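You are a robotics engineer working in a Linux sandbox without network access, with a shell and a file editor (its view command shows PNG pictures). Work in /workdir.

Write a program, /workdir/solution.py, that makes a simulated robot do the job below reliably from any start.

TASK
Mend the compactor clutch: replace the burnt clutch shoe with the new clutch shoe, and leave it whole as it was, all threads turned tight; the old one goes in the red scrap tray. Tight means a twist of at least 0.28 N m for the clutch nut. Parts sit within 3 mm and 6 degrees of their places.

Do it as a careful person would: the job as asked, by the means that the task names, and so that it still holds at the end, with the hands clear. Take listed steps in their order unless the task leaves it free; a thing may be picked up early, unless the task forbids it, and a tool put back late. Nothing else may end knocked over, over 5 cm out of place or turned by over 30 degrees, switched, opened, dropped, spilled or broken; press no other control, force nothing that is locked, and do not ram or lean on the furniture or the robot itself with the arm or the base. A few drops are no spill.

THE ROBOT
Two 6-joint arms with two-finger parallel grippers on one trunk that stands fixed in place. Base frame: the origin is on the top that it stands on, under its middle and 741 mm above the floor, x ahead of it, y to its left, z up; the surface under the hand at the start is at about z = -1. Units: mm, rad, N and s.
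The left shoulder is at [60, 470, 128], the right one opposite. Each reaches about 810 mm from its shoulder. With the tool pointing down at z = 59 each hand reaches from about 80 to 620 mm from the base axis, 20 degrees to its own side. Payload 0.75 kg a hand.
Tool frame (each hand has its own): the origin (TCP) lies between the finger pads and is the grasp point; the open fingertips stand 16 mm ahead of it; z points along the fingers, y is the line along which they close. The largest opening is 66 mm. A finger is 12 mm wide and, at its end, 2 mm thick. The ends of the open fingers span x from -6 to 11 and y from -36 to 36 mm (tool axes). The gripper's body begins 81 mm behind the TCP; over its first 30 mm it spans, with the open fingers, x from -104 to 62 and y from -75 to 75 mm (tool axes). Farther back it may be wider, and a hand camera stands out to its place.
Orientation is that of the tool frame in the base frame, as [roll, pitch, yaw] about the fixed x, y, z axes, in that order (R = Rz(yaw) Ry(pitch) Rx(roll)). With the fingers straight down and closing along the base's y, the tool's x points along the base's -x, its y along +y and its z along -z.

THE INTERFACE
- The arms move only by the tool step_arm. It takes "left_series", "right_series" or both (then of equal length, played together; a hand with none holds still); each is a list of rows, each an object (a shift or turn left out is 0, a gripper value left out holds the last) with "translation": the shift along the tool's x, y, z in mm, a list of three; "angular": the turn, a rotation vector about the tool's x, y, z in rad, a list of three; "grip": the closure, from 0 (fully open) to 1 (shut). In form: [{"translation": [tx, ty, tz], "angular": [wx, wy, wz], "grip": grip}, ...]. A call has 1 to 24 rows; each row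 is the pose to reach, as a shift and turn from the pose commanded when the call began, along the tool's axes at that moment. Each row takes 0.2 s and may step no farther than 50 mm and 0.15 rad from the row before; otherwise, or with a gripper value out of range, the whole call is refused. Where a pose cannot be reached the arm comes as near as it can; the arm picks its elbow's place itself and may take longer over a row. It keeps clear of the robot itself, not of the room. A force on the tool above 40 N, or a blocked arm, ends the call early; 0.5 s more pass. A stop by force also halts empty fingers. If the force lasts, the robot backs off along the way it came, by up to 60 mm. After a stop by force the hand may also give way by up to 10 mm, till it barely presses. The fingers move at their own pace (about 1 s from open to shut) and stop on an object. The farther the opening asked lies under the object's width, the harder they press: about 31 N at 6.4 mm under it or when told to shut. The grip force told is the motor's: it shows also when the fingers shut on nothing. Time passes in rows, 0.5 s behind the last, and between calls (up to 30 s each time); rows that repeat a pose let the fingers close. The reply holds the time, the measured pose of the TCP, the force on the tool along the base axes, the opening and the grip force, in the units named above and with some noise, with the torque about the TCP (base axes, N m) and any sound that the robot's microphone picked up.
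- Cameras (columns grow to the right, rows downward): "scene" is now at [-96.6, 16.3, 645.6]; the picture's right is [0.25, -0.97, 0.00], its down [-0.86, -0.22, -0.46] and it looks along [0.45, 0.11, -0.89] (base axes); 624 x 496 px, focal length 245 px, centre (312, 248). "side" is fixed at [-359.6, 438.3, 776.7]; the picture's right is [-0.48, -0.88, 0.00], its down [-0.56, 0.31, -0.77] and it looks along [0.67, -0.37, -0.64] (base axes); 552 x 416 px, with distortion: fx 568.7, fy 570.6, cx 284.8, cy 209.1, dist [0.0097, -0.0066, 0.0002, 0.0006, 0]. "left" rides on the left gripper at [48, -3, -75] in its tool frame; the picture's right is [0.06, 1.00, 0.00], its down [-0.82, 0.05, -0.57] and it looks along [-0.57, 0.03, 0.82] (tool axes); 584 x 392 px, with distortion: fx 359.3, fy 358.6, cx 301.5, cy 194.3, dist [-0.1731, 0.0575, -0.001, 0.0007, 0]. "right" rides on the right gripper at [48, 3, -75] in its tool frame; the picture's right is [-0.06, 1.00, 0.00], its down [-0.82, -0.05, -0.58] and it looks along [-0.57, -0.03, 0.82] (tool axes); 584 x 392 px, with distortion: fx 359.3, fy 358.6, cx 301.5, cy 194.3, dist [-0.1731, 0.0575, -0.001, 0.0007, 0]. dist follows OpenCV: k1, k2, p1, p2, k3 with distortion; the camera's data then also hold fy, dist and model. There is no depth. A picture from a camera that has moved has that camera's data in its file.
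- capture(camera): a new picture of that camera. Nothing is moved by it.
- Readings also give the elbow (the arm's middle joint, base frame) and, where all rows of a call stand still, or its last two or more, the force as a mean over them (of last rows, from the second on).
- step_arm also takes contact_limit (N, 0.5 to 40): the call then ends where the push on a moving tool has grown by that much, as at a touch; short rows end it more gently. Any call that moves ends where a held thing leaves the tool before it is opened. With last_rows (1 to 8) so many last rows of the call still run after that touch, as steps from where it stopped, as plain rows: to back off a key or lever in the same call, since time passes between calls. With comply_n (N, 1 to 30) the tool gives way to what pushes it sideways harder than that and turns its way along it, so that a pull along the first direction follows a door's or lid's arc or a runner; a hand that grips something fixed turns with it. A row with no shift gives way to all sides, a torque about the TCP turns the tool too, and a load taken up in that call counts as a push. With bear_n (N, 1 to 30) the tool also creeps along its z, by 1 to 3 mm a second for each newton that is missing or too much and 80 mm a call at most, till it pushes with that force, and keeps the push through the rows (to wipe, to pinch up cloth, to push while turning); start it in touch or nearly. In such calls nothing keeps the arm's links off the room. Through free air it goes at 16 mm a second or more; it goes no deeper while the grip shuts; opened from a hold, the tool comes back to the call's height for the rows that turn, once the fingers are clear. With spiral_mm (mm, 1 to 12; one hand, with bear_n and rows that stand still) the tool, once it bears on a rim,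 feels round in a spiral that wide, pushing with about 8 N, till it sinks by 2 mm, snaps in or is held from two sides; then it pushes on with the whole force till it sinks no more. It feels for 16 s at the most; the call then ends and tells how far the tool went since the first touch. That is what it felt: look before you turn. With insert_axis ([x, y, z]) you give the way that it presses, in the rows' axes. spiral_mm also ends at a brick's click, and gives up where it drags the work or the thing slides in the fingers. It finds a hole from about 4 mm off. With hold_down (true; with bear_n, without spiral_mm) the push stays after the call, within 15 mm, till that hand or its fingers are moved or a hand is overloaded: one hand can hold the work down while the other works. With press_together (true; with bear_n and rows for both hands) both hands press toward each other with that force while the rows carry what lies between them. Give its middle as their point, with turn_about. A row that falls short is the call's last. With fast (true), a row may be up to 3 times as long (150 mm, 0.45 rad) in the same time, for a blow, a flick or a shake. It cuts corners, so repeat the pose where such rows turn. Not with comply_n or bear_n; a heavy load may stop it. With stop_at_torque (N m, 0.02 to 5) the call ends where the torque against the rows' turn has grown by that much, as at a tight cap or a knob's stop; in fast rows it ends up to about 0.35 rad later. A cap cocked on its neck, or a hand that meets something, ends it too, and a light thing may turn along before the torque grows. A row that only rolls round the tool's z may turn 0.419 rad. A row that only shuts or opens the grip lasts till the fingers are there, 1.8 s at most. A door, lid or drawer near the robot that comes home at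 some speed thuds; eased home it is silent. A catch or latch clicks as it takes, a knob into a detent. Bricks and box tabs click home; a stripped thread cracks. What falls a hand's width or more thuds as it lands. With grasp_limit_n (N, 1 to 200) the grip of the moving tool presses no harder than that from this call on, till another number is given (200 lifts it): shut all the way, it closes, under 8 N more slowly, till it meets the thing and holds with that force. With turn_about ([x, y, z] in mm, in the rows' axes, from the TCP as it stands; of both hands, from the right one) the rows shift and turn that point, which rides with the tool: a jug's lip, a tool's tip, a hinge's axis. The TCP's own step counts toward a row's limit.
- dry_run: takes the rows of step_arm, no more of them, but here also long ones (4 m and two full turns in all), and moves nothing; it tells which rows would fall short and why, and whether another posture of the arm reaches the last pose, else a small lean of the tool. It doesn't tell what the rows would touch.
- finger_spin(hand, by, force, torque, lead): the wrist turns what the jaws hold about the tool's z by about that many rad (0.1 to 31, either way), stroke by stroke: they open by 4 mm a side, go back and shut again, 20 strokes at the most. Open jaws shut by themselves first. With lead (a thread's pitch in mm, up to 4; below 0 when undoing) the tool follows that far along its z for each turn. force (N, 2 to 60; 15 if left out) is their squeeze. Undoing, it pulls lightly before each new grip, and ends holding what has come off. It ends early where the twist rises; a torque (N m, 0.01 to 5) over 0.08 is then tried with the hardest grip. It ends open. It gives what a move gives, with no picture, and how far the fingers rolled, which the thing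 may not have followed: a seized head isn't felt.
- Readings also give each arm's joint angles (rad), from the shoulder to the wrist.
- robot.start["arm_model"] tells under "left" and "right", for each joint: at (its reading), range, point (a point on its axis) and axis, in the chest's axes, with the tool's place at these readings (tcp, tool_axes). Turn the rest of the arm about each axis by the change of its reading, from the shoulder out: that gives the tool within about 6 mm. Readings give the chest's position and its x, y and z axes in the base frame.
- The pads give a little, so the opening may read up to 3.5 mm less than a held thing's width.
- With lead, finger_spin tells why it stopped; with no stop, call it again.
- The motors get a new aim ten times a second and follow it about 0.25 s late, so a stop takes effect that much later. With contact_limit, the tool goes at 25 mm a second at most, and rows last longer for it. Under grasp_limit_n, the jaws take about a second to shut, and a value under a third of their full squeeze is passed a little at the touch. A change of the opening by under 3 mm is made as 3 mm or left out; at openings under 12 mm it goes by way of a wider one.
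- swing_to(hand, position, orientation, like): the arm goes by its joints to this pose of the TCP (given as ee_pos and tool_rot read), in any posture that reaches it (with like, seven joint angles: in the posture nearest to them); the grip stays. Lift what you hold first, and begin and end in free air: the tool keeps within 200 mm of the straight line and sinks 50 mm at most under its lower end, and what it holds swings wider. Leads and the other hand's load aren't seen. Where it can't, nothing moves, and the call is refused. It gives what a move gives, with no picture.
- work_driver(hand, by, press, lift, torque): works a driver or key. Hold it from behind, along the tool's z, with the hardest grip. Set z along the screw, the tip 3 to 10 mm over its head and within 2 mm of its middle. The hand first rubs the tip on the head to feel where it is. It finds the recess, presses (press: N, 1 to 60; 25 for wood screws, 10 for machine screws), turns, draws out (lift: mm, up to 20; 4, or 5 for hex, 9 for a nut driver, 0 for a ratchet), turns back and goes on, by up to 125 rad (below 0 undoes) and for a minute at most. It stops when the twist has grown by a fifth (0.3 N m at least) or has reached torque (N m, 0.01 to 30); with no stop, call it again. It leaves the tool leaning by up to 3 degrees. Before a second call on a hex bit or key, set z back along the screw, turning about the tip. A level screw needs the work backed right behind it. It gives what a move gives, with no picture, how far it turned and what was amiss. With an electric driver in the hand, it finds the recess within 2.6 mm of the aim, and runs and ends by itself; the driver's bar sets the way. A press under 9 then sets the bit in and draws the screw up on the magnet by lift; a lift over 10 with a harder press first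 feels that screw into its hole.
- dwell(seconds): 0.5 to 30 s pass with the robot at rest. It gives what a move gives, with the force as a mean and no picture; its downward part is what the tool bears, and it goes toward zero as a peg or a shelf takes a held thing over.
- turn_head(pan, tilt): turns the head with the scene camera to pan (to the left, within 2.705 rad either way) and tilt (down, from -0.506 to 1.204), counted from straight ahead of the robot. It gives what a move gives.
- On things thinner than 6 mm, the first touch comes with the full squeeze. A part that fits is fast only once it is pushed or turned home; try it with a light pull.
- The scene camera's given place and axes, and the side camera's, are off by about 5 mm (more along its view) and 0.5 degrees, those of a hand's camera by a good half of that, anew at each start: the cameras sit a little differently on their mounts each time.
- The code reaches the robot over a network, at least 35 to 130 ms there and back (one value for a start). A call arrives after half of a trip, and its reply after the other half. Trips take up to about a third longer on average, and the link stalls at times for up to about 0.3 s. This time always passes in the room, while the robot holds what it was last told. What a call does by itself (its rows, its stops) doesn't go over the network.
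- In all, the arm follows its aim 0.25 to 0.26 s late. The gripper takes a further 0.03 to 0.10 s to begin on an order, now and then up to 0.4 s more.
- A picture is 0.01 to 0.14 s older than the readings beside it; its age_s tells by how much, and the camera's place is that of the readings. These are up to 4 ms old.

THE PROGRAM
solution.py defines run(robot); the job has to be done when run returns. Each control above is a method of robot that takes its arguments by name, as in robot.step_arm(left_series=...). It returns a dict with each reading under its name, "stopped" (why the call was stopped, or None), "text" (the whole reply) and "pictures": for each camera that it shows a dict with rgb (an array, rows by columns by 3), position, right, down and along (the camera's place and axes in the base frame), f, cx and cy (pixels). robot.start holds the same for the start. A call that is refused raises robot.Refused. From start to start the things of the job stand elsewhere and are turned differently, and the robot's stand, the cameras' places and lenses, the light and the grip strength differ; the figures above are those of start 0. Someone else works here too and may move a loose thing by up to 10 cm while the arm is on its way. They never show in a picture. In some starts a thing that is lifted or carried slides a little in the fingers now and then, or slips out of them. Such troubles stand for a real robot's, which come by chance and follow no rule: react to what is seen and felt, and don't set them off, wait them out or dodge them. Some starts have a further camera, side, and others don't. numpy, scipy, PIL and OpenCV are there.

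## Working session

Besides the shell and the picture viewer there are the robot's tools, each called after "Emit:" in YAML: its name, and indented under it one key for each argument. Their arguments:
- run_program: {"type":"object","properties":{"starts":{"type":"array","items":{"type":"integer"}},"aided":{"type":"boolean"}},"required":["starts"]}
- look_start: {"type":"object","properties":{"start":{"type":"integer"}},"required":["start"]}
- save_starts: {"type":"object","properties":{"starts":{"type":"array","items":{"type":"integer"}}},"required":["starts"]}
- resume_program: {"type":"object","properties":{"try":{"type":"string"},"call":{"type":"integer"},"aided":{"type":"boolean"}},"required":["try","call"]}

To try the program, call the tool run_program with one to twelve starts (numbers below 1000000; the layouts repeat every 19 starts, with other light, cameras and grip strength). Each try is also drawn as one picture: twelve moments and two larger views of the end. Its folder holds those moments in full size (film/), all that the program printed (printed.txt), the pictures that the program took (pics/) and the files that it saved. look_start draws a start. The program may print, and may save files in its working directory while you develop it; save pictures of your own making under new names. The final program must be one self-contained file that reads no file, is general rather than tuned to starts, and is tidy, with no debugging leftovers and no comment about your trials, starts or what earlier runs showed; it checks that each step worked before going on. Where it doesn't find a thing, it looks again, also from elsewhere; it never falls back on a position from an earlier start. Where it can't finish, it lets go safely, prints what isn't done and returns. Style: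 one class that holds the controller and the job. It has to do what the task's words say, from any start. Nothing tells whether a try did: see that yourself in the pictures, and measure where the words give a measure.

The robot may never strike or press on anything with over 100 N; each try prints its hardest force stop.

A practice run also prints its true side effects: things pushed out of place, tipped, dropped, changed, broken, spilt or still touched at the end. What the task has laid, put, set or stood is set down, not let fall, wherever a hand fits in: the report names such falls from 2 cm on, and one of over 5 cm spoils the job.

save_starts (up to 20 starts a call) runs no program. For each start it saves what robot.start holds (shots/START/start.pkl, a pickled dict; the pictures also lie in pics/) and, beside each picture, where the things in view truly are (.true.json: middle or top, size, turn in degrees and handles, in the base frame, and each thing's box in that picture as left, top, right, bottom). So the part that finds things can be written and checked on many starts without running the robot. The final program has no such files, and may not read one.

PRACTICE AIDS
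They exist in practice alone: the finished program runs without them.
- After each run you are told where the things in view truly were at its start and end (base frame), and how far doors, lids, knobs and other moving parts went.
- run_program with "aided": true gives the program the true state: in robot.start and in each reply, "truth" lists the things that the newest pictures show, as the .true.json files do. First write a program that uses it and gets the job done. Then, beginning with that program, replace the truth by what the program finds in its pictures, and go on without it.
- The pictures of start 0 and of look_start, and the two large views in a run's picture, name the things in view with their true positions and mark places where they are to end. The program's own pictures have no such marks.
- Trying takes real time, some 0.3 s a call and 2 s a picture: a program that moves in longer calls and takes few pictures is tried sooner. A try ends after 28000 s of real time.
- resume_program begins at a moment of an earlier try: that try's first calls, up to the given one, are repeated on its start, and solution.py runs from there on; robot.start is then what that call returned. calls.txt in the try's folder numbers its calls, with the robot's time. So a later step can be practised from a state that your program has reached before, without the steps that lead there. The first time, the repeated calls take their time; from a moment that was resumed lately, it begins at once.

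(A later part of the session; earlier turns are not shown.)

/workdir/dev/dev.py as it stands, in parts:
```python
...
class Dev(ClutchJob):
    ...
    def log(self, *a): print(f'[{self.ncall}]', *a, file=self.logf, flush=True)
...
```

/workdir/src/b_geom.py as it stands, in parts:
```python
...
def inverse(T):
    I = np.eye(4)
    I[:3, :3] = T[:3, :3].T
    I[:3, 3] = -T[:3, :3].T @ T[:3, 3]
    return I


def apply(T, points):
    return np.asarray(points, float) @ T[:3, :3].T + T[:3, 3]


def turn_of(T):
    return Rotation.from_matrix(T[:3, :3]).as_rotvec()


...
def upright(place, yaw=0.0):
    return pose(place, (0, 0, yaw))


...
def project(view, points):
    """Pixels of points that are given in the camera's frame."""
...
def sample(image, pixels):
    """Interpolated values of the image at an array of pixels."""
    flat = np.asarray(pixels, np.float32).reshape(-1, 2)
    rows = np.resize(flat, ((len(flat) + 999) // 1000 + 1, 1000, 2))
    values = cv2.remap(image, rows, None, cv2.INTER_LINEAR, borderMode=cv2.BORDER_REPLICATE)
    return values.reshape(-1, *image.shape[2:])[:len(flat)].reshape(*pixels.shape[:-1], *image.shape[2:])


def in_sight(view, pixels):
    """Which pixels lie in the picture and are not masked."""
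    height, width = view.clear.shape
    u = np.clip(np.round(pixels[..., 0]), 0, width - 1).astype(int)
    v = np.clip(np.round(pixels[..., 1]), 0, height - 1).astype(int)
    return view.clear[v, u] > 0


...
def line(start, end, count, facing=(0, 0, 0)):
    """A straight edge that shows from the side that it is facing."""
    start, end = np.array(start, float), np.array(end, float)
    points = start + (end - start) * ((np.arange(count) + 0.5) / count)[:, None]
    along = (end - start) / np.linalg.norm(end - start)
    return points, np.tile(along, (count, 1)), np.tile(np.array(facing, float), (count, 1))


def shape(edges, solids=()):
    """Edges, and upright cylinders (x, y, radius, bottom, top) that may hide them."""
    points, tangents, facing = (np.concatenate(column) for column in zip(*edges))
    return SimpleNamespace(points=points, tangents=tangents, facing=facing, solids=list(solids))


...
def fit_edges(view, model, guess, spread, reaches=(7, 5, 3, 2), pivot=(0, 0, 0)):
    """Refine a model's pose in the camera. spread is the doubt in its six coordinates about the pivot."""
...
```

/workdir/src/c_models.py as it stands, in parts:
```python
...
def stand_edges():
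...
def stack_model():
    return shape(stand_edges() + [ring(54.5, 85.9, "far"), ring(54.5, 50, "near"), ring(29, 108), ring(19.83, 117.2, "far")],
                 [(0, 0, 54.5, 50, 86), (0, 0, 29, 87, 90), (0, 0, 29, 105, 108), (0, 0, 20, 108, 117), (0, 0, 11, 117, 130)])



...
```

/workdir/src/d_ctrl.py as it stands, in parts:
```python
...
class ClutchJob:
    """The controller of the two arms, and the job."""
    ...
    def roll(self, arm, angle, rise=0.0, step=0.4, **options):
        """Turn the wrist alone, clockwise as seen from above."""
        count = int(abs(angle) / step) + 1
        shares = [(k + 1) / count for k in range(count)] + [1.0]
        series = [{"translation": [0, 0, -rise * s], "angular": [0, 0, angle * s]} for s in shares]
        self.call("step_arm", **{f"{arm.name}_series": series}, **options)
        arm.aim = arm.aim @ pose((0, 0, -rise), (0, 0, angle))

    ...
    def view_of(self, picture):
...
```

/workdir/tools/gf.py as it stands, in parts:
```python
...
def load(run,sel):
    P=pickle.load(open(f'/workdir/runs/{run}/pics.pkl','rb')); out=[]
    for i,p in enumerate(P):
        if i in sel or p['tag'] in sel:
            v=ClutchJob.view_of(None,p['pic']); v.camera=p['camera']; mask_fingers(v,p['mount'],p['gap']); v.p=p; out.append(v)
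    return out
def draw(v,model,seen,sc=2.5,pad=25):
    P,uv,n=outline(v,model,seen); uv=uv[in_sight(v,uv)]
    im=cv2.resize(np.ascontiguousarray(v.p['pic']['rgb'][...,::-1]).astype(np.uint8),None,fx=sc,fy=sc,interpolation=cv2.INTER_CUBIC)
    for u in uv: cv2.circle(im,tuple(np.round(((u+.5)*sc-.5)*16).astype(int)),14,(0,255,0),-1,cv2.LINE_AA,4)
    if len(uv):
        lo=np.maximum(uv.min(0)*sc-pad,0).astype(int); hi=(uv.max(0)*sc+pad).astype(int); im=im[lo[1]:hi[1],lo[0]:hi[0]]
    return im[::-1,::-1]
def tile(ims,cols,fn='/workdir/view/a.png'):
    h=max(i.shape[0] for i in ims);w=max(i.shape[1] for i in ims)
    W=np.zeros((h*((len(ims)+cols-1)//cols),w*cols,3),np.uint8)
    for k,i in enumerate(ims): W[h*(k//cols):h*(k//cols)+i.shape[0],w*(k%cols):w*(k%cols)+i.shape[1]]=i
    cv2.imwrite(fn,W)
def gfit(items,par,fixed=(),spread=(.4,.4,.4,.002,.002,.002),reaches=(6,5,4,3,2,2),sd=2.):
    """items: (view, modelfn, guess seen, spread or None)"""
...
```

```bash
cd /workdir
cat tools/gf.py tools/g1.py tools/g2.py tools/pm.py; ls tools view shots/0 shots/0/pics runs/018_start19 runs/017_start1 | head -120
```

```text
"""parametric geometry fit using the solution's own helpers"""
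import pickle,glob
exec(''.join(open(f).read() for f in sorted(glob.glob('/workdir/src/[a-y]_*.py'))))
np.set_printoptions(precision=2,suppress=True,linewidth=170)
def load(run,sel):
    P=pickle.load(open(f'/workdir/runs/{run}/pics.pkl','rb')); out=[]
    for i,p in enumerate(P):
        if i in sel or p['tag'] in sel:
            v=ClutchJob.view_of(None,p['pic']); v.camera=p['camera']; mask_fingers(v,p['mount'],p['gap']); v.p=p; out.append(v)
    return out
def draw(v,model,seen,sc=2.5,pad=25):
    P,uv,n=outline(v,model,seen); uv=uv[in_sight(v,uv)]
    im=cv2.resize(np.ascontiguousarray(v.p['pic']['rgb'][...,::-1]).astype(np.uint8),None,fx=sc,fy=sc,interpolation=cv2.INTER_CUBIC)
    for u in uv: cv2.circle(im,tuple(np.round(((u+.5)*sc-.5)*16).astype(int)),14,(0,255,0),-1,cv2.LINE_AA,4)
    if len(uv):
        lo=np.maximum(uv.min(0)*sc-pad,0).astype(int); hi=(uv.max(0)*sc+pad).astype(int); im=im[lo[1]:hi[1],lo[0]:hi[0]]
    return im[::-1,::-1]
def tile(ims,cols,fn='/workdir/view/a.png'):
    h=max(i.shape[0] for i in ims);w=max(i.shape[1] for i in ims)
    W=np.zeros((h*((len(ims)+cols-1)//cols),w*cols,3),np.uint8)
    for k,i in enumerate(ims): W[h*(k//cols):h*(k//cols)+i.shape[0],w*(k%cols):w*(k%cols)+i.shape[1]]=i
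    cv2.imwrite(fn,W)
def gfit(items,par,fixed=(),spread=(.4,.4,.4,.002,.002,.002),reaches=(6,5,4,3,2,2),sd=2.):
    """items: (view, modelfn, guess seen, spread or None)"""
    names=[k for k in par if k not in fixed]; p0=np.array([par[k] for k in names],float); n=len(names)
    x=np.zeros(n+6*len(items))
    def get(x): return SimpleNamespace(**{**par,**dict(zip(names,p0+x[:n]*sd))})
    def seen(x,i):
        d=x[n+6*i:n+6*i+6]*np.array(items[i][3] or spread); return items[i][2]@pose(d[:3],d[3:])
    for reach in reaches:
        data=[]; p=get(x)
        for i,(v,fn,_,_) in enumerate(items):
            m=fn(p); S=seen(x,i); P,uv,nr=outline(v,m,S)
            idx=np.array([np.flatnonzero((m.points==q).all(1))[0] for q in P]); k=in_sight(v,uv)
            off,f=nearest_edges(v,uv[k],nr[k],reach); data.append((idx[k][f],(uv[k]+nr[k]*off[:,None])[f],nr[k][f]))
        def res(x):
            p=get(x); cache={}
            r=[x*.5]
            for i,(v,fn,_,_) in enumerate(items):
                if fn not in cache: cache[fn]=fn(p)
                idx,t,nr=data[i]; r.append(((project(v,apply(seen(x,i),cache[fn].points[idx]))-t)*nr).sum(1))
            return np.concatenate(r)
        r=least_squares(res,x,loss='cauchy',f_scale=max(.5,reach/5),max_nfev=6); x=r.x
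    print('median px',np.median(np.abs(r.fun)).round(2),{k:round(float(v),2) for k,v in vars(get(x)).items()})
    return get(x),[seen(x,i) for i in range(len(items))]
def R(r,z,side='all',centre=(0,0),count=60): return ring(r,z,side,centre,count)
def arc(radius,z,half,count,centre=(0,0),facing=0):
    angle=((np.arange(count)+.5)/count*2-1)*half; out=np.c_[np.cos(angle),np.sin(angle),np.zeros(count)]
    return out*radius+[*centre,z],np.cross(UP,out),out*facing
exec(open('/workdir/tools/gf.py').read())
def shoe(p,bottom=True):
    h=np.radians(p.half); e=[arc(p.ro,p.h,h,50),arc(p.rl,p.h,h,40),line((p.xc,-p.xc*np.tan(h),p.h),(p.xc,p.xc*np.tan(h),p.h),40)]
    if bottom: e+=[arc(p.ro,0,h,40,facing=1),line((p.xc,-p.xc*np.tan(h),0),(p.xc,p.xc*np.tan(h),0),30,(-1,0,0))]
    for s in (1,-1):
        e+=[R(p.rh,p.h,centre=(p.xh,s*p.yh),count=24),line((p.xc,s*p.xc*np.tan(h),p.h),(p.ro*np.cos(h),s*p.ro*np.sin(h),p.h),6)]
    return shape(e)
def hub(p):
    e=stand_edges(); m=shoe(p,False); sol=[(0,0,9,46,108),(0,0,6,108,128),(0,0,48,40,46),(0,0,11,46,67)]
    for k in (1,2):
        T=upright((0,0,p.zs),-np.pi/2+k*2*np.pi/3); e.append(moved_edges(T,m))
        sol+=[(*apply(T,[38-abs(y)*.25,y,0])[:2],11-abs(y)*.25,46,66) for y in range(-32,33,4)]
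    e+=[R(p.rp,p.zp),R(p.rtop,p.ztop,count=24),R(p.rcol,p.zcol,count=30),R(p.rsh,p.zsh,'near',count=40)]
    for s in(1,-1): e.append(R(p.rpin,p.zpin,'far',centre=(s*p.ypin,-p.xpin),count=24)); e.append(R(p.rpin0,p.zp,'near',centre=(s*p.ypin,-p.xpin),count=24))
    return shape(e,sol)
par=dict(ro=50,rl=47,h=20,half=50,xc=27,rh=4,xh=38,yh=15,zs=46,rp=48,zp=46,rtop=4.5,ztop=128,rcol=11,zcol=67,rsh=9,zsh=106,rpin=2.6,rpin0=3,zpin=61,xpin=38,ypin=15)
items=[]
for v in load('017_start1',[52,53,54,55]):
    C=v.p['clutch']; T=upright(np.array([252,15,-10])+C[:3,3]-[325,-87,-10],np.radians(-62)+yaw_of(C)+np.radians(75))@pose((-38.3,0,0))
    f=fit_edges(v,shoe(SimpleNamespace(**par)),inverse(v.camera)@T,[3,3,.5,.003,.003,.05],(9,7,5,3)); items.append((v,shoe,f.seen,(1,1,.4,.003,.003,.02)))
for v in load('017_start1',[46,47,48,49,50]): items.append((v,hub,inverse(v.camera)@v.p['clutch'],None))
p,S=gfit(items,par)
for it,s in zip(items,S): T=inverse(it[0].p['clutch'])@it[0].camera@s; print(T[:3,3],np.degrees(turn_of(T)))
tile([draw(it[0],it[1](p),s) for it,s in list(zip(items,S))[2:8]],3)
exec(open('/workdir/tools/gf.py').read())
import sys
def cen(v,name,dz):
    C=v.p['clutch']; c=np.array(v.p['truth'][name]['centre'],float)
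    return inverse(v.camera)@upright(c+C[:3,3]-[325,-87,-10]-UP*dz,np.radians(v.p['truth'][name]['yaw']+75)+yaw_of(C))
def do(name,fn,par,dz,views,fixed=()):
    items=[]
    for v in views:
        m=fn(SimpleNamespace(**par)); g=cen(v,name,dz)
        f=max([fit_edges(v,m,s,[3,3,1,.01,.01,.05],(7,5,3)) for s in scan_edges(v,m,g,grid(7,.5),2.)],key=lambda f:f.count)
        items.append((v,fn,f.seen,(1,1,.5,.006,.006,.02)))
    print(name); p,S=gfit(items,par,fixed,reaches=(4,3,3,2,2))
    for it,s in zip(items,S): T=inverse(it[0].p['clutch'])@it[0].camera@s; print('  ',it[0].p['tag'],T[:3,3],np.degrees(turn_of(T))[:2])
    return [draw(it[0],it[1](p),s,2) for it,s in zip(items,S)]
ims=[]
def nut(p): return shape(hexagon(p.af,p.h)+[R(p.rb,p.h,count=30),R(p.rb2,0,'far',count=30)],[])
ims+=do('clutch nut',lambda p:shape(hexagon(p.af,p.h)+[R(p.rb,p.h,count=30)]),dict(af=19,h=9.6,rb=6.2),4.8,load('014_start1',[0,1,2,3]),('h',))[:3]
ims+=do('cup washer',lambda p:shape([R(p.r,p.h),R(p.rb,p.h,count=30),R(p.r0,0,'near')],[(0,0,19.8,0,8)]),dict(r=19.8,h=8,rb=6.7,r0=20),4,load('014_start1',[11,12,13,14,15]),('h',))[:3]
ims+=do('belt sheave',lambda p:shape([R(p.r,p.h),R(p.rb,p.h,count=40),R(p.rb2,p.h-p.ch,'far',count=40),R(p.r0,0,'near')],[(0,0,29,19,22)]),dict(r=29,h=22,rb=16.5,rb2=15.5,ch=1,r0=29),11,load('014_start1',[22,23,24,25,26]),('h',))[:3]
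ims+=do('clutch drum',lambda p:shape([R(p.r,p.h),R(p.r0,p.z0,'near'),R(p.rh,p.hh,count=40),R(p.rb,p.hh,count=40),R(p.rh0,p.h,'near',count=40)],[(0,0,15,37,60),(0,0,54.5,0,37)]),dict(r=54.5,h=37,r0=54.5,z0=0,rh=14.6,hh=60,rb=10.5,rh0=15),30,load('016_start1',[17,18,19,20,21]),('hh',))[:3]
ims+=do('shoe cover',lambda p:shape([R(p.r,p.h),R(p.rh,p.hh,count=40),R(p.rb,p.hh,count=40),R(p.rh0,p.h,'near',count=40)],[(0,0,17,2,16)]),dict(r=46,h=1.5,rh=17,hh=16,rb=10.5,rh0=17),8,load('017_start1',[22,23,24,25,26]),('hh',))[:3]
tile(ims,3)
import sys,pickle,cv2,numpy as np
# pm.py run cols scale tagsubstr... [crop=x0,y0,x1,y1] -> view/a.png (rotated 180)
run,cols,sc=sys.argv[1],int(sys.argv[2]),float(sys.argv[3]); tags=[t for t in sys.argv[4:] if '=' not in t]
crop=[list(map(int,t[5:].split(','))) for t in sys.argv[4:] if t.startswith('crop=')]
P=pickle.load(open(f'/workdir/runs/{run}/pics.pkl','rb')); ims=[]
for i,p in enumerate(P):
    if not tags or any(t==str(i) or (not t.isdigit() and t in p['tag']) for t in tags):
        im=np.ascontiguousarray(p['pic']['rgb'][::-1,::-1,::-1]).astype(np.uint8)
        if crop: x0,y0,x1,y1=crop[0]; im=im[y0:y1,x0:x1]
        im=cv2.resize(im,None,fx=sc,fy=sc,interpolation=cv2.INTER_CUBIC)
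        cv2.putText(im,f"{i} {p['tag']}",(4,16),0,.55,(0,255,0),2); ims.append(im)
h,w=ims[0].shape[:2]; W=np.zeros((h*((len(ims)+cols-1)//cols),w*cols,3),np.uint8)
for k,im in enumerate(ims): W[h*(k//cols):h*(k//cols)+h,w*(k%cols):w*(k%cols)+w]=im
cv2.imwrite('/workdir/view/a.png',W)
runs/017_start1:
calls.txt
film.png
log.txt
pics.pkl
printed.txt
solution.py
state_shoes.pkl
v0003_001_clutch.jpg
v0005_002_clutch.jpg
v0007_003_clutch.jpg
v0010_004_clutch.jpg
v0012_005_clutch.jpg
v0014_006_clutch.jpg
v0016_007_nut.jpg

runs/018_start19:
calls.txt
film.png
log.txt
printed.txt
scene.pkl
solution.py

shots/0:
pics
start.pkl

shots/0/pics:
000_left.json
000_left.png
000_left.true.json
000_right.json
000_right.png
000_right.true.json
000_scene.json
000_scene.png
000_scene.true.json
000_side.json
000_side.png
000_side.true.json

tools:
base0.py
e1.py
e2.py
ef.py
g1.py
g2.py
gf.py
kin.py
mont.py
pm.py
t1.py
t2.py
t3.py
t4.py
t5.py
t6.py

view:
a.png
b.png
poses1.pkl
```

```bash
cd /workdir && cat > tools/g3.py <<'E'
exec(open('/workdir/tools/gf.py').read())
V=load('020_start0',[0,2,3,26,42])
for v in V:
    m=shape(stand_edges(),stack_model().solids)
    f=fit_edges(v,m,inverse(v.camera)@v.p['clutch'],[1,1,1,.004,.004,.05],(7,5,3,2)); T=inverse(v.p['clutch'])@v.camera@f.seen
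    print(v.p['call'],f.support,f.count,T[:3,3],np.degrees(turn_of(T)))
def rect(a,b,z,facing=0):
    e=[]
    for s in (1,-1):
        e+=[line((a*s,-b+8,z),(a*s,b-8,z),30,(facing*s,0,0)),line((-a+8,b*s,z),(a-8,b*s,z),40,(0,facing*s,0))]
    return e
def tray(p): return shape(rect(p.a,p.b,p.h)+rect(p.a2,p.b2,p.h)+rect(p.a0,p.b0,0,1))
par=dict(a=80,b=60,h=35,a2=77,b2=57,a0=80,b0=60)
items=[]
for v in load('019_start14',['tray']):
    t=v.p['truth']['scrap tray']; print(t)
    C=v.p['clutch']; best=None
    for dy in (0,90):
        g=inverse(v.camera)@upright([*(np.array(t['centre'][:2])+[1,3]),C[2,3]],np.radians(t['yaw']+dy)); m=tray(SimpleNamespace(**par))
        f=fit_edges(v,m,g,[4,4,1,.003,.003,.05],(12,9,7,5,3))
        if best is None or f.count>best.count: best=f; d=dy
    print(d,best.support); items.append((v,tray,best.seen,(1,1,.4,.003,.003,.02)))
p,S=gfit(items,par)
for it,s in zip(items,S): T=it[0].camera@s; print(T[:3,3],np.degrees(turn_of(T)))
tile([draw(it[0],it[1](p),s,1.0) for it,s in list(zip(items,S))[:4]],2)
E
python3 tools/g3.py
```

```text
16 0.0 0 [ 0. -0. -0.] [0. 0. 0.]
28 0.0 0 [ 0.  0. -0.] [0. 0. 0.]
35 0.0 0 [-0.  0.  0.] [0. 0. 0.]
81 0.0 0 [-0. -0.  0.] [0. 0. 0.]
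113 0.0 0 [ 0. -0.  0.] [0. 0. 0.]
{'name': 'scrap tray', 'centre': [254.0, 410.0, 11.0], 'size': [160.0, 120.0, 35.0], 'yaw': -71.0, 'tilt': 0, 'foot_top_z': [-6.0, 29.0]}
0 0.5514285714285714
{'name': 'scrap tray', 'centre': [254.0, 410.0, 11.0], 'size': [160.0, 120.0, 35.0], 'yaw': -71.0, 'tilt': 0, 'foot_top_z': [-6.0, 29.0]}
0 0.7058823529411765
{'name': 'scrap tray', 'centre': [254.0, 410.0, 11.0], 'size': [160.0, 120.0, 35.0], 'yaw': -71.0, 'tilt': 0, 'foot_top_z': [-6.0, 29.0]}
0 0.598705501618123
{'name': 'scrap tray', 'centre': [254.0, 410.0, 11.0], 'size': [160.0, 120.0, 35.0], 'yaw': -71.0, 'tilt': 0, 'foot_top_z': [-6.0, 29.0]}
0 0.592156862745098
{'name': 'scrap tray', 'centre': [254.0, 410.0, 11.0], 'size': [160.0, 120.0, 35.0], 'yaw': -71.0, 'tilt': 0, 'foot_top_z': [-6.0, 29.0]}
0 0.6384364820846905
median px 0.15 {'a': 79.8, 'b': 58.62, 'h': 34.68, 'a2': 77.5, 'b2': 58.62, 'a0': 79.27, 'b0': 59.29}
[257.92 412.43  -4.07] [  0.03   0.2  -71.94]
[258.98 411.1   -5.94] [ -0.18  -0.29 -71.92]
[258.5  410.17  -2.4 ] [ -0.68   0.38 -71.89]
[259.5  412.52  -5.09] [  1.11  -0.1  -71.84]
[259.02 411.75  -5.74] [  0.07   0.26 -71.97]
```

View /workdir/view/a.png

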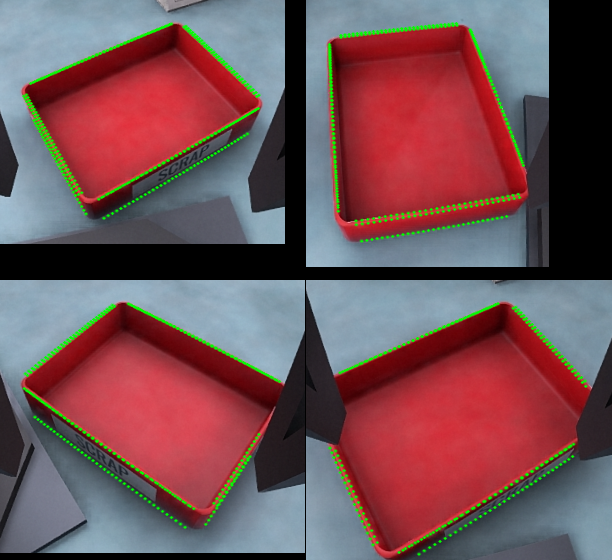

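```bash
cd /workdir && cat tools/t6.py | head -40; python3 - <<'E'
import pickle,json
d=pickle.load(open('runs/018_start19/scene.pkl','rb'))
print(type(d), d.keys() if isinstance(d,dict) else len(d))
for o in (d['truth'] if isinstance(d,dict) else d[1]): print(o)
s=pickle.load(open('shots/0/start.pkl','rb')); print(s.keys()); print(s['arm_model']['left'])
E
tail -25 runs/018_start19/solution.py
```

```text
import sys; sys.path.insert(0,'tools')
from ef import *
from base0 import R_of
NOM=dict(right=([46.54,1.51,-74.32],[-0.469,-0.4976,1.5752]),left=([46.21,-2.25,-74.27],[-0.4896,-0.4618,1.4603]))
S=[(1,'right',[.24,-.16,.08],[-2.05,-1,4]),(13,'right',[-.2,.08,.1],[3.77,2.07,-1]),(18,'left',[-.34,.05,-.06],[2.3,2.7,2.6])]
D=[]
for s,h,w,t in S:
    L=pickle.load(open(f'runs/005_start{s}/log.pkl','rb'))
    G=[e for e in L if e['tag']=='grip' and e['read'][h+'_finger_gap']>10]+[e for e in L if e['tag']=='rand'][:4]
    for e in G: e['pic']['img']=prep(e['pic'])
    Q=rot(np.radians(w)); D.append((G,h,Q@rot(NOM[h][1]),Q@(np.array(NOM[h][0])+t)))
G,h,R,t=D[0];p=G[0]['pic']
def ony(uv,y): d=ray(p,R,uv); return t+d*((y-t[1])/d[:,1])[:,None]
print(ony([[185,124.2],[192.5,156.7],[127,385]],-33),ony([[436.7,110.2],[431.3,143.7],[519,385]],33))
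# params: P1(x,y,z) P2 PC(x,y at z=-45)  A0(x,y at z=15) A1(x,y at z=-20)
X=np.array([5,0,16,-6,0,16,-13,1.5,5.3,2,13,19.])
def lines(X,gap):
    out=[]
    for sg in(1,-1):
        f=lambda x,y,z:np.array([x,sg*(y+gap/2),z])
        P1,P2,PC,A0,A1=f(*X[:3]),f(*X[3:6]),f(X[6],X[7],-45),f(X[8],X[9],15),f(X[10],X[11],-20)
        out+=[seg(P1+.15*(P2-P1),P1+.85*(P2-P1),10),seg(P2+.03*(PC-P2),PC,30),seg(A0+.03*(A1-A0),A1,25)]
    return [np.concatenate(z) for z in zip(*out)]
a=ony([[192.5,156.7]],-33)[0];b=ony([[185,124.2]],-33)[0];c=ony([[127,385]],-34.5)[0];c=a+(c-a)*(-45-a[2])/(c[2]-a[2])
X[:8]=[b[0],0,b[2],a[0],0,a[2],c[0],-c[1]-33]
u=ony([[180,124.5]],-35)[0];v=ony([[0,191]],-55)[0];print(u,v)
A0=u+(v-u)*(15-u[2])/(v[2]-u[2]);A1=u+(v-u)*(-20-u[2])/(v[2]-u[2]);X[8:]=[A0[0],-A0[1]-33,A1[0],-A1[1]-33];print(X)
Y=np.zeros((3,6))
for reach in(10,7,5,3,2,2):
    M=[]
    for (G,h,R,t),y in zip(D,Y):
        for e in G:
            p=e['pic'];gap=e['read'][h+'_finger_gap'];P,T=lines(X,gap);R1=rot(y[:3])@R;t1=t+y[3:]
            uv=proj(p,R1,t1,P); d=proj(p,R1,t1,P+.1*T)-uv; n=np.c_[-d[:,1],d[:,0]]/np.linalg.norm(d,axis=1)[:,None]
            i=np.where((uv[:,0]>4)&(uv[:,0]<580)&(uv[:,1]>4)&(uv[:,1]<388))[0]
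            off,st=search(p['img'],uv[i],n[i],reach);k=st>8; M.append((i[k],(uv[i]+n[i]*off[:,None])[k],n[i][k]))
    def f(x):
        r=[(x[:12]-X)*.3,[(x[2]-16)*100]];it=iter(M)
        for j,(G,h,R,t) in enumerate(D):
            y=x[12+6*j:][:6]; r.append(y/[.001,.001,.001,.15,.15,5])
<class 'dict'> dict_keys(['pic', 'truth', 'side'])
clutch shoe
clutch drum
belt sheave
cup washer
clutch nut
red scrap tray
scrap tray
spanner
leaflet
dict_keys(['stopped', 'text', 'time', 'left_ee_pos', 'left_tool_rot', 'left_contact_force', 'left_torque', 'left_finger_gap', 'left_gripper_force', 'left_joint angles', 'left_elbow', 'right_ee_pos', 'right_tool_rot', 'right_contact_force', 'right_torque', 'right_finger_gap', 'right_gripper_force', 'right_joint angles', 'right_elbow', 'chest position', 'chest axes', 'head pan, tilt', 'pictures', 'arm_model'])
{'at': [0.87808, 0.15813, 0.00017, 1.19415, 0.00017, 1.80956, 0.87581], 'range': [[-3.05433, 3.05433], [-1.81514, 1.22173], [0.0, 0.0], [0.03491, 3.10669], [-3.05433, 3.05433], [-1.8326, 2.19911], [-3.05433, 3.05433]], 'point': [[60.0, 470.0, -48.0], [60.0, 470.0, 0.0], [60.0, 470.0, 0.0], [127.7, 388.4, 286.9], [252.4, 238.2, 330.3], [314.8, 163.0, 352.0], [313.4, 164.7, 247.2]], 'axis': [[0.0, 0.0, -1.0], [0.7695, 0.6386, 0.0], [0.0, 0.0, 0.0], [0.7695, 0.6386, 0.0], [-0.6235, 0.7512, -0.2168], [0.7695, 0.6386, -0.0002], [0.013, -0.0155, 0.9998]], 'slides': [False, False, False, False, False, False, False], 'tcp': [312.2, 166.1, 152.2], 'tool_axes': [[-0.9999, 0.0015, 0.0123], [0.0017, 0.9999, 0.0154], [-0.0122, 0.0155, -0.9998]]}
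        for u in uv[k]: cv2.circle(im, tuple(np.round(((u + .5) * 1.5 - .5) * 16).astype(int)), 12, (0, 255, 0), -1, cv2.LINE_AA, 4)
        cv2.putText(im, f'{self.ncall} {name} {fit.support:.2f}', (5, 20), 0, .7, (255, 255, 255), 2)
        cv2.imwrite(f'v{self.ncall:04d}_{self.nshow:03d}_{name}.jpg', im)
        T = inverse(self.clutch) @ view.camera @ fit.seen if self.clutch is not None else fit.seen
        self.log('  see', name, 'sup %.2f n %d' % (fit.support, fit.count), 'in clutch', T[:3, 3], np.degrees(turn_of(T)))
    def keep(self, arm, tag):
        v = self.look(arm)
        self.pics.append(dict(tag=tag, call=self.ncall, pic=self.lastpic, camera=v.camera, mount=arm.mount, gap=arm.gap, q=v.q, clutch=self.clutch, truth=dict(self.truth), arm=arm.name))
        pickle.dump(self.pics, open('pics.pkl', 'wb'))
        return v
    def mark(self, name):
        d = {k: v for k, v in self.__dict__.items() if k not in ('robot', 'logf', 'pics', 'lastpic')}
        d['reading'] = {k: v for k, v in self.reading.items() if k != 'pictures'}
        pickle.dump(d, open(f'state_{name}.pkl', 'wb')); self.log('MARK', name)
class Resumed(Dev):
    def __init__(self, robot, path):
        self.path = path; Dev.__init__(self, robot)
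    def setup(self, robot):
        self.__dict__.update(pickle.load(open(self.path, 'rb'))); self.robot = robot
def run(robot):
    j=Dev(robot)
    for a in j.arms: j.move(a,downward([300,a.shoulder[1]*.95,300],0))
    j.call('turn_head',pan=0.0,tilt=1.1)
    r=j.robot.capture(camera='scene')
    pickle.dump(dict(pic=r['pictures']['scene'],truth=j.truth,side='side' in robot.start['pictures']),open('scene.pkl','wb'))
```

```bash
cd /workdir && cat > tools/s1.py <<'E'
exec(open('/workdir/tools/gf.py').read())
CELL=4.
X,Y=np.meshgrid(np.arange(-200,800,CELL),np.arange(-700,700,CELL),indexing='ij')
ims=[]
for s in range(19,29):
    d=pickle.load(open(f'/workdir/runs/018_start{s}/scene.pkl','rb')); v=ClutchJob.view_of(None,d['pic']); T=d['truth']
    if s==19:
        for k in ('leaflet','spanner'): print(T[k])
    px=project(v,apply(inverse(v.camera),np.dstack([X,Y,0*X]))); plan=sample(v.smooth,px); ok=in_sight(v,px)
    table=np.median(plan[(X>100)&(X<400)&(abs(Y)<300)],0)
    tint=np.log((plan+8)/(table+8))
    def at(p): return np.log((sample(v.smooth,project(v,apply(inverse(v.camera),np.array([p],float))))[0]+8)/(table+8))
    c=np.array(T['clutch drum']['centre'])-[0,0,79]
    print(s,table.round(),'shoe',at(np.array(T['clutch shoe']['centre'])+[0,0,10]),'tray',at(T['scrap tray']['centre']),'sheave',at(c+[-24,0,108]),'drum',at(c+[-45,0,86]),'nut',at(c+[-13,0,117]))
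    chroma=np.linalg.norm(tint-tint.mean(2,keepdims=True),axis=2); br=tint.mean(2)
    if s<23:
        ims+=[(plan[::-1,::-1,::-1]*ok[::-1,::-1,None]).astype(np.uint8),np.dstack([np.clip(chroma*1000,0,255)]*3)[::-1,::-1].astype(np.uint8),np.dstack([np.clip(128+br*250,0,255)]*3)[::-1,::-1].astype(np.uint8)]
tile(ims,3)
E
python3 tools/s1.py
```

```text
{'name': 'leaflet', 'centre': [620.0, 23.0, 132.0], 'size': [420.0, 193.0, 265.0], 'yaw': -70.0, 'tilt': 0, 'foot_top_z': [-1.0, 265.0]}
{'name': 'spanner', 'centre': [473.0, -147.0, 18.0], 'size': [235.0, 44.0, 12.0], 'yaw': -75.0, 'tilt': 2, 'foot_top_z': [11.0, 25.0], 'handles': [[472.0, -148.0, 18.0]]}
19 [106. 126. 122.] shoe [ 0.77  0.41 -0.52] tray [ 0.6  -0.96 -0.73] sheave [ 0.13 -1.09 -1.25] drum [-0.74 -0.95 -0.98] nut [ 0.25  0.07 -0.  ]
20 [103. 126. 139.] shoe [ 0.36  0.11 -0.8 ] tray [ 0.58 -0.59 -0.94] sheave [ 0.16 -0.98 -1.21] drum [-0.71 -0.86 -0.87] nut [0.3  0.12 0.05]
21 [146. 180. 211.] shoe [ 0.44  0.07 -0.71] tray [ 0.53 -0.56 -0.6 ] sheave [ 0.14 -0.93 -1.2 ] drum [-0.71 -0.94 -0.96] nut [ 0.15 -0.06 -0.13]
22 [133. 154. 183.] shoe [ 0.4   0.08 -0.74] tray [ 0.54 -0.48 -0.8 ] sheave [-0.24 -1.06 -1.23] drum [-0.77 -0.94 -1.  ] nut [ 0.03 -0.13 -0.23]
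23 [147. 158. 177.] shoe [ 0.19 -0.06 -0.51] tray [ 0.43 -0.68 -1.12] sheave [-0.08 -1.13 -1.41] drum [-0.78 -0.92 -0.94] nut [ 0.11 -0.18 -0.27]
24 [119. 140. 166.] shoe [ 0.42  0.03 -0.91] tray [ 0.54 -0.9  -0.84] sheave [-0.04 -1.13 -1.23] drum [-0.8  -0.96 -1.04] nut [ 0.03 -0.12 -0.26]
25 [110. 116. 131.] shoe [ 0.75  0.5  -0.45] tray [ 0.69 -0.42 -0.43] sheave [ 0.13 -0.85 -0.97] drum [-0.52 -0.64 -0.7 ] nut [0.39 0.23 0.14]
26 [121. 147. 146.] shoe [ 0.23  0.   -0.49] tray [ 0.5  -0.57 -0.75] sheave [-0.29 -1.38 -1.68] drum [-0.67 -0.81 -0.83] nut [-0.12 -0.48 -0.6 ]
27 [102. 116. 139.] shoe [ 0.48  0.17 -0.89] tray [ 0.72 -0.55 -0.69] sheave [ 0.06 -0.93 -1.23] drum [-0.68 -0.82 -0.94] nut [ 0.24  0.12 -0.05]
28 [108. 118. 124.] shoe [ 0.51  0.26 -0.46] tray [ 0.54 -0.62 -0.76] sheave [-0.23 -1.18 -1.41] drum [-0.61 -0.71 -0.71] nut [ 0.2  -0.   -0.05]
```

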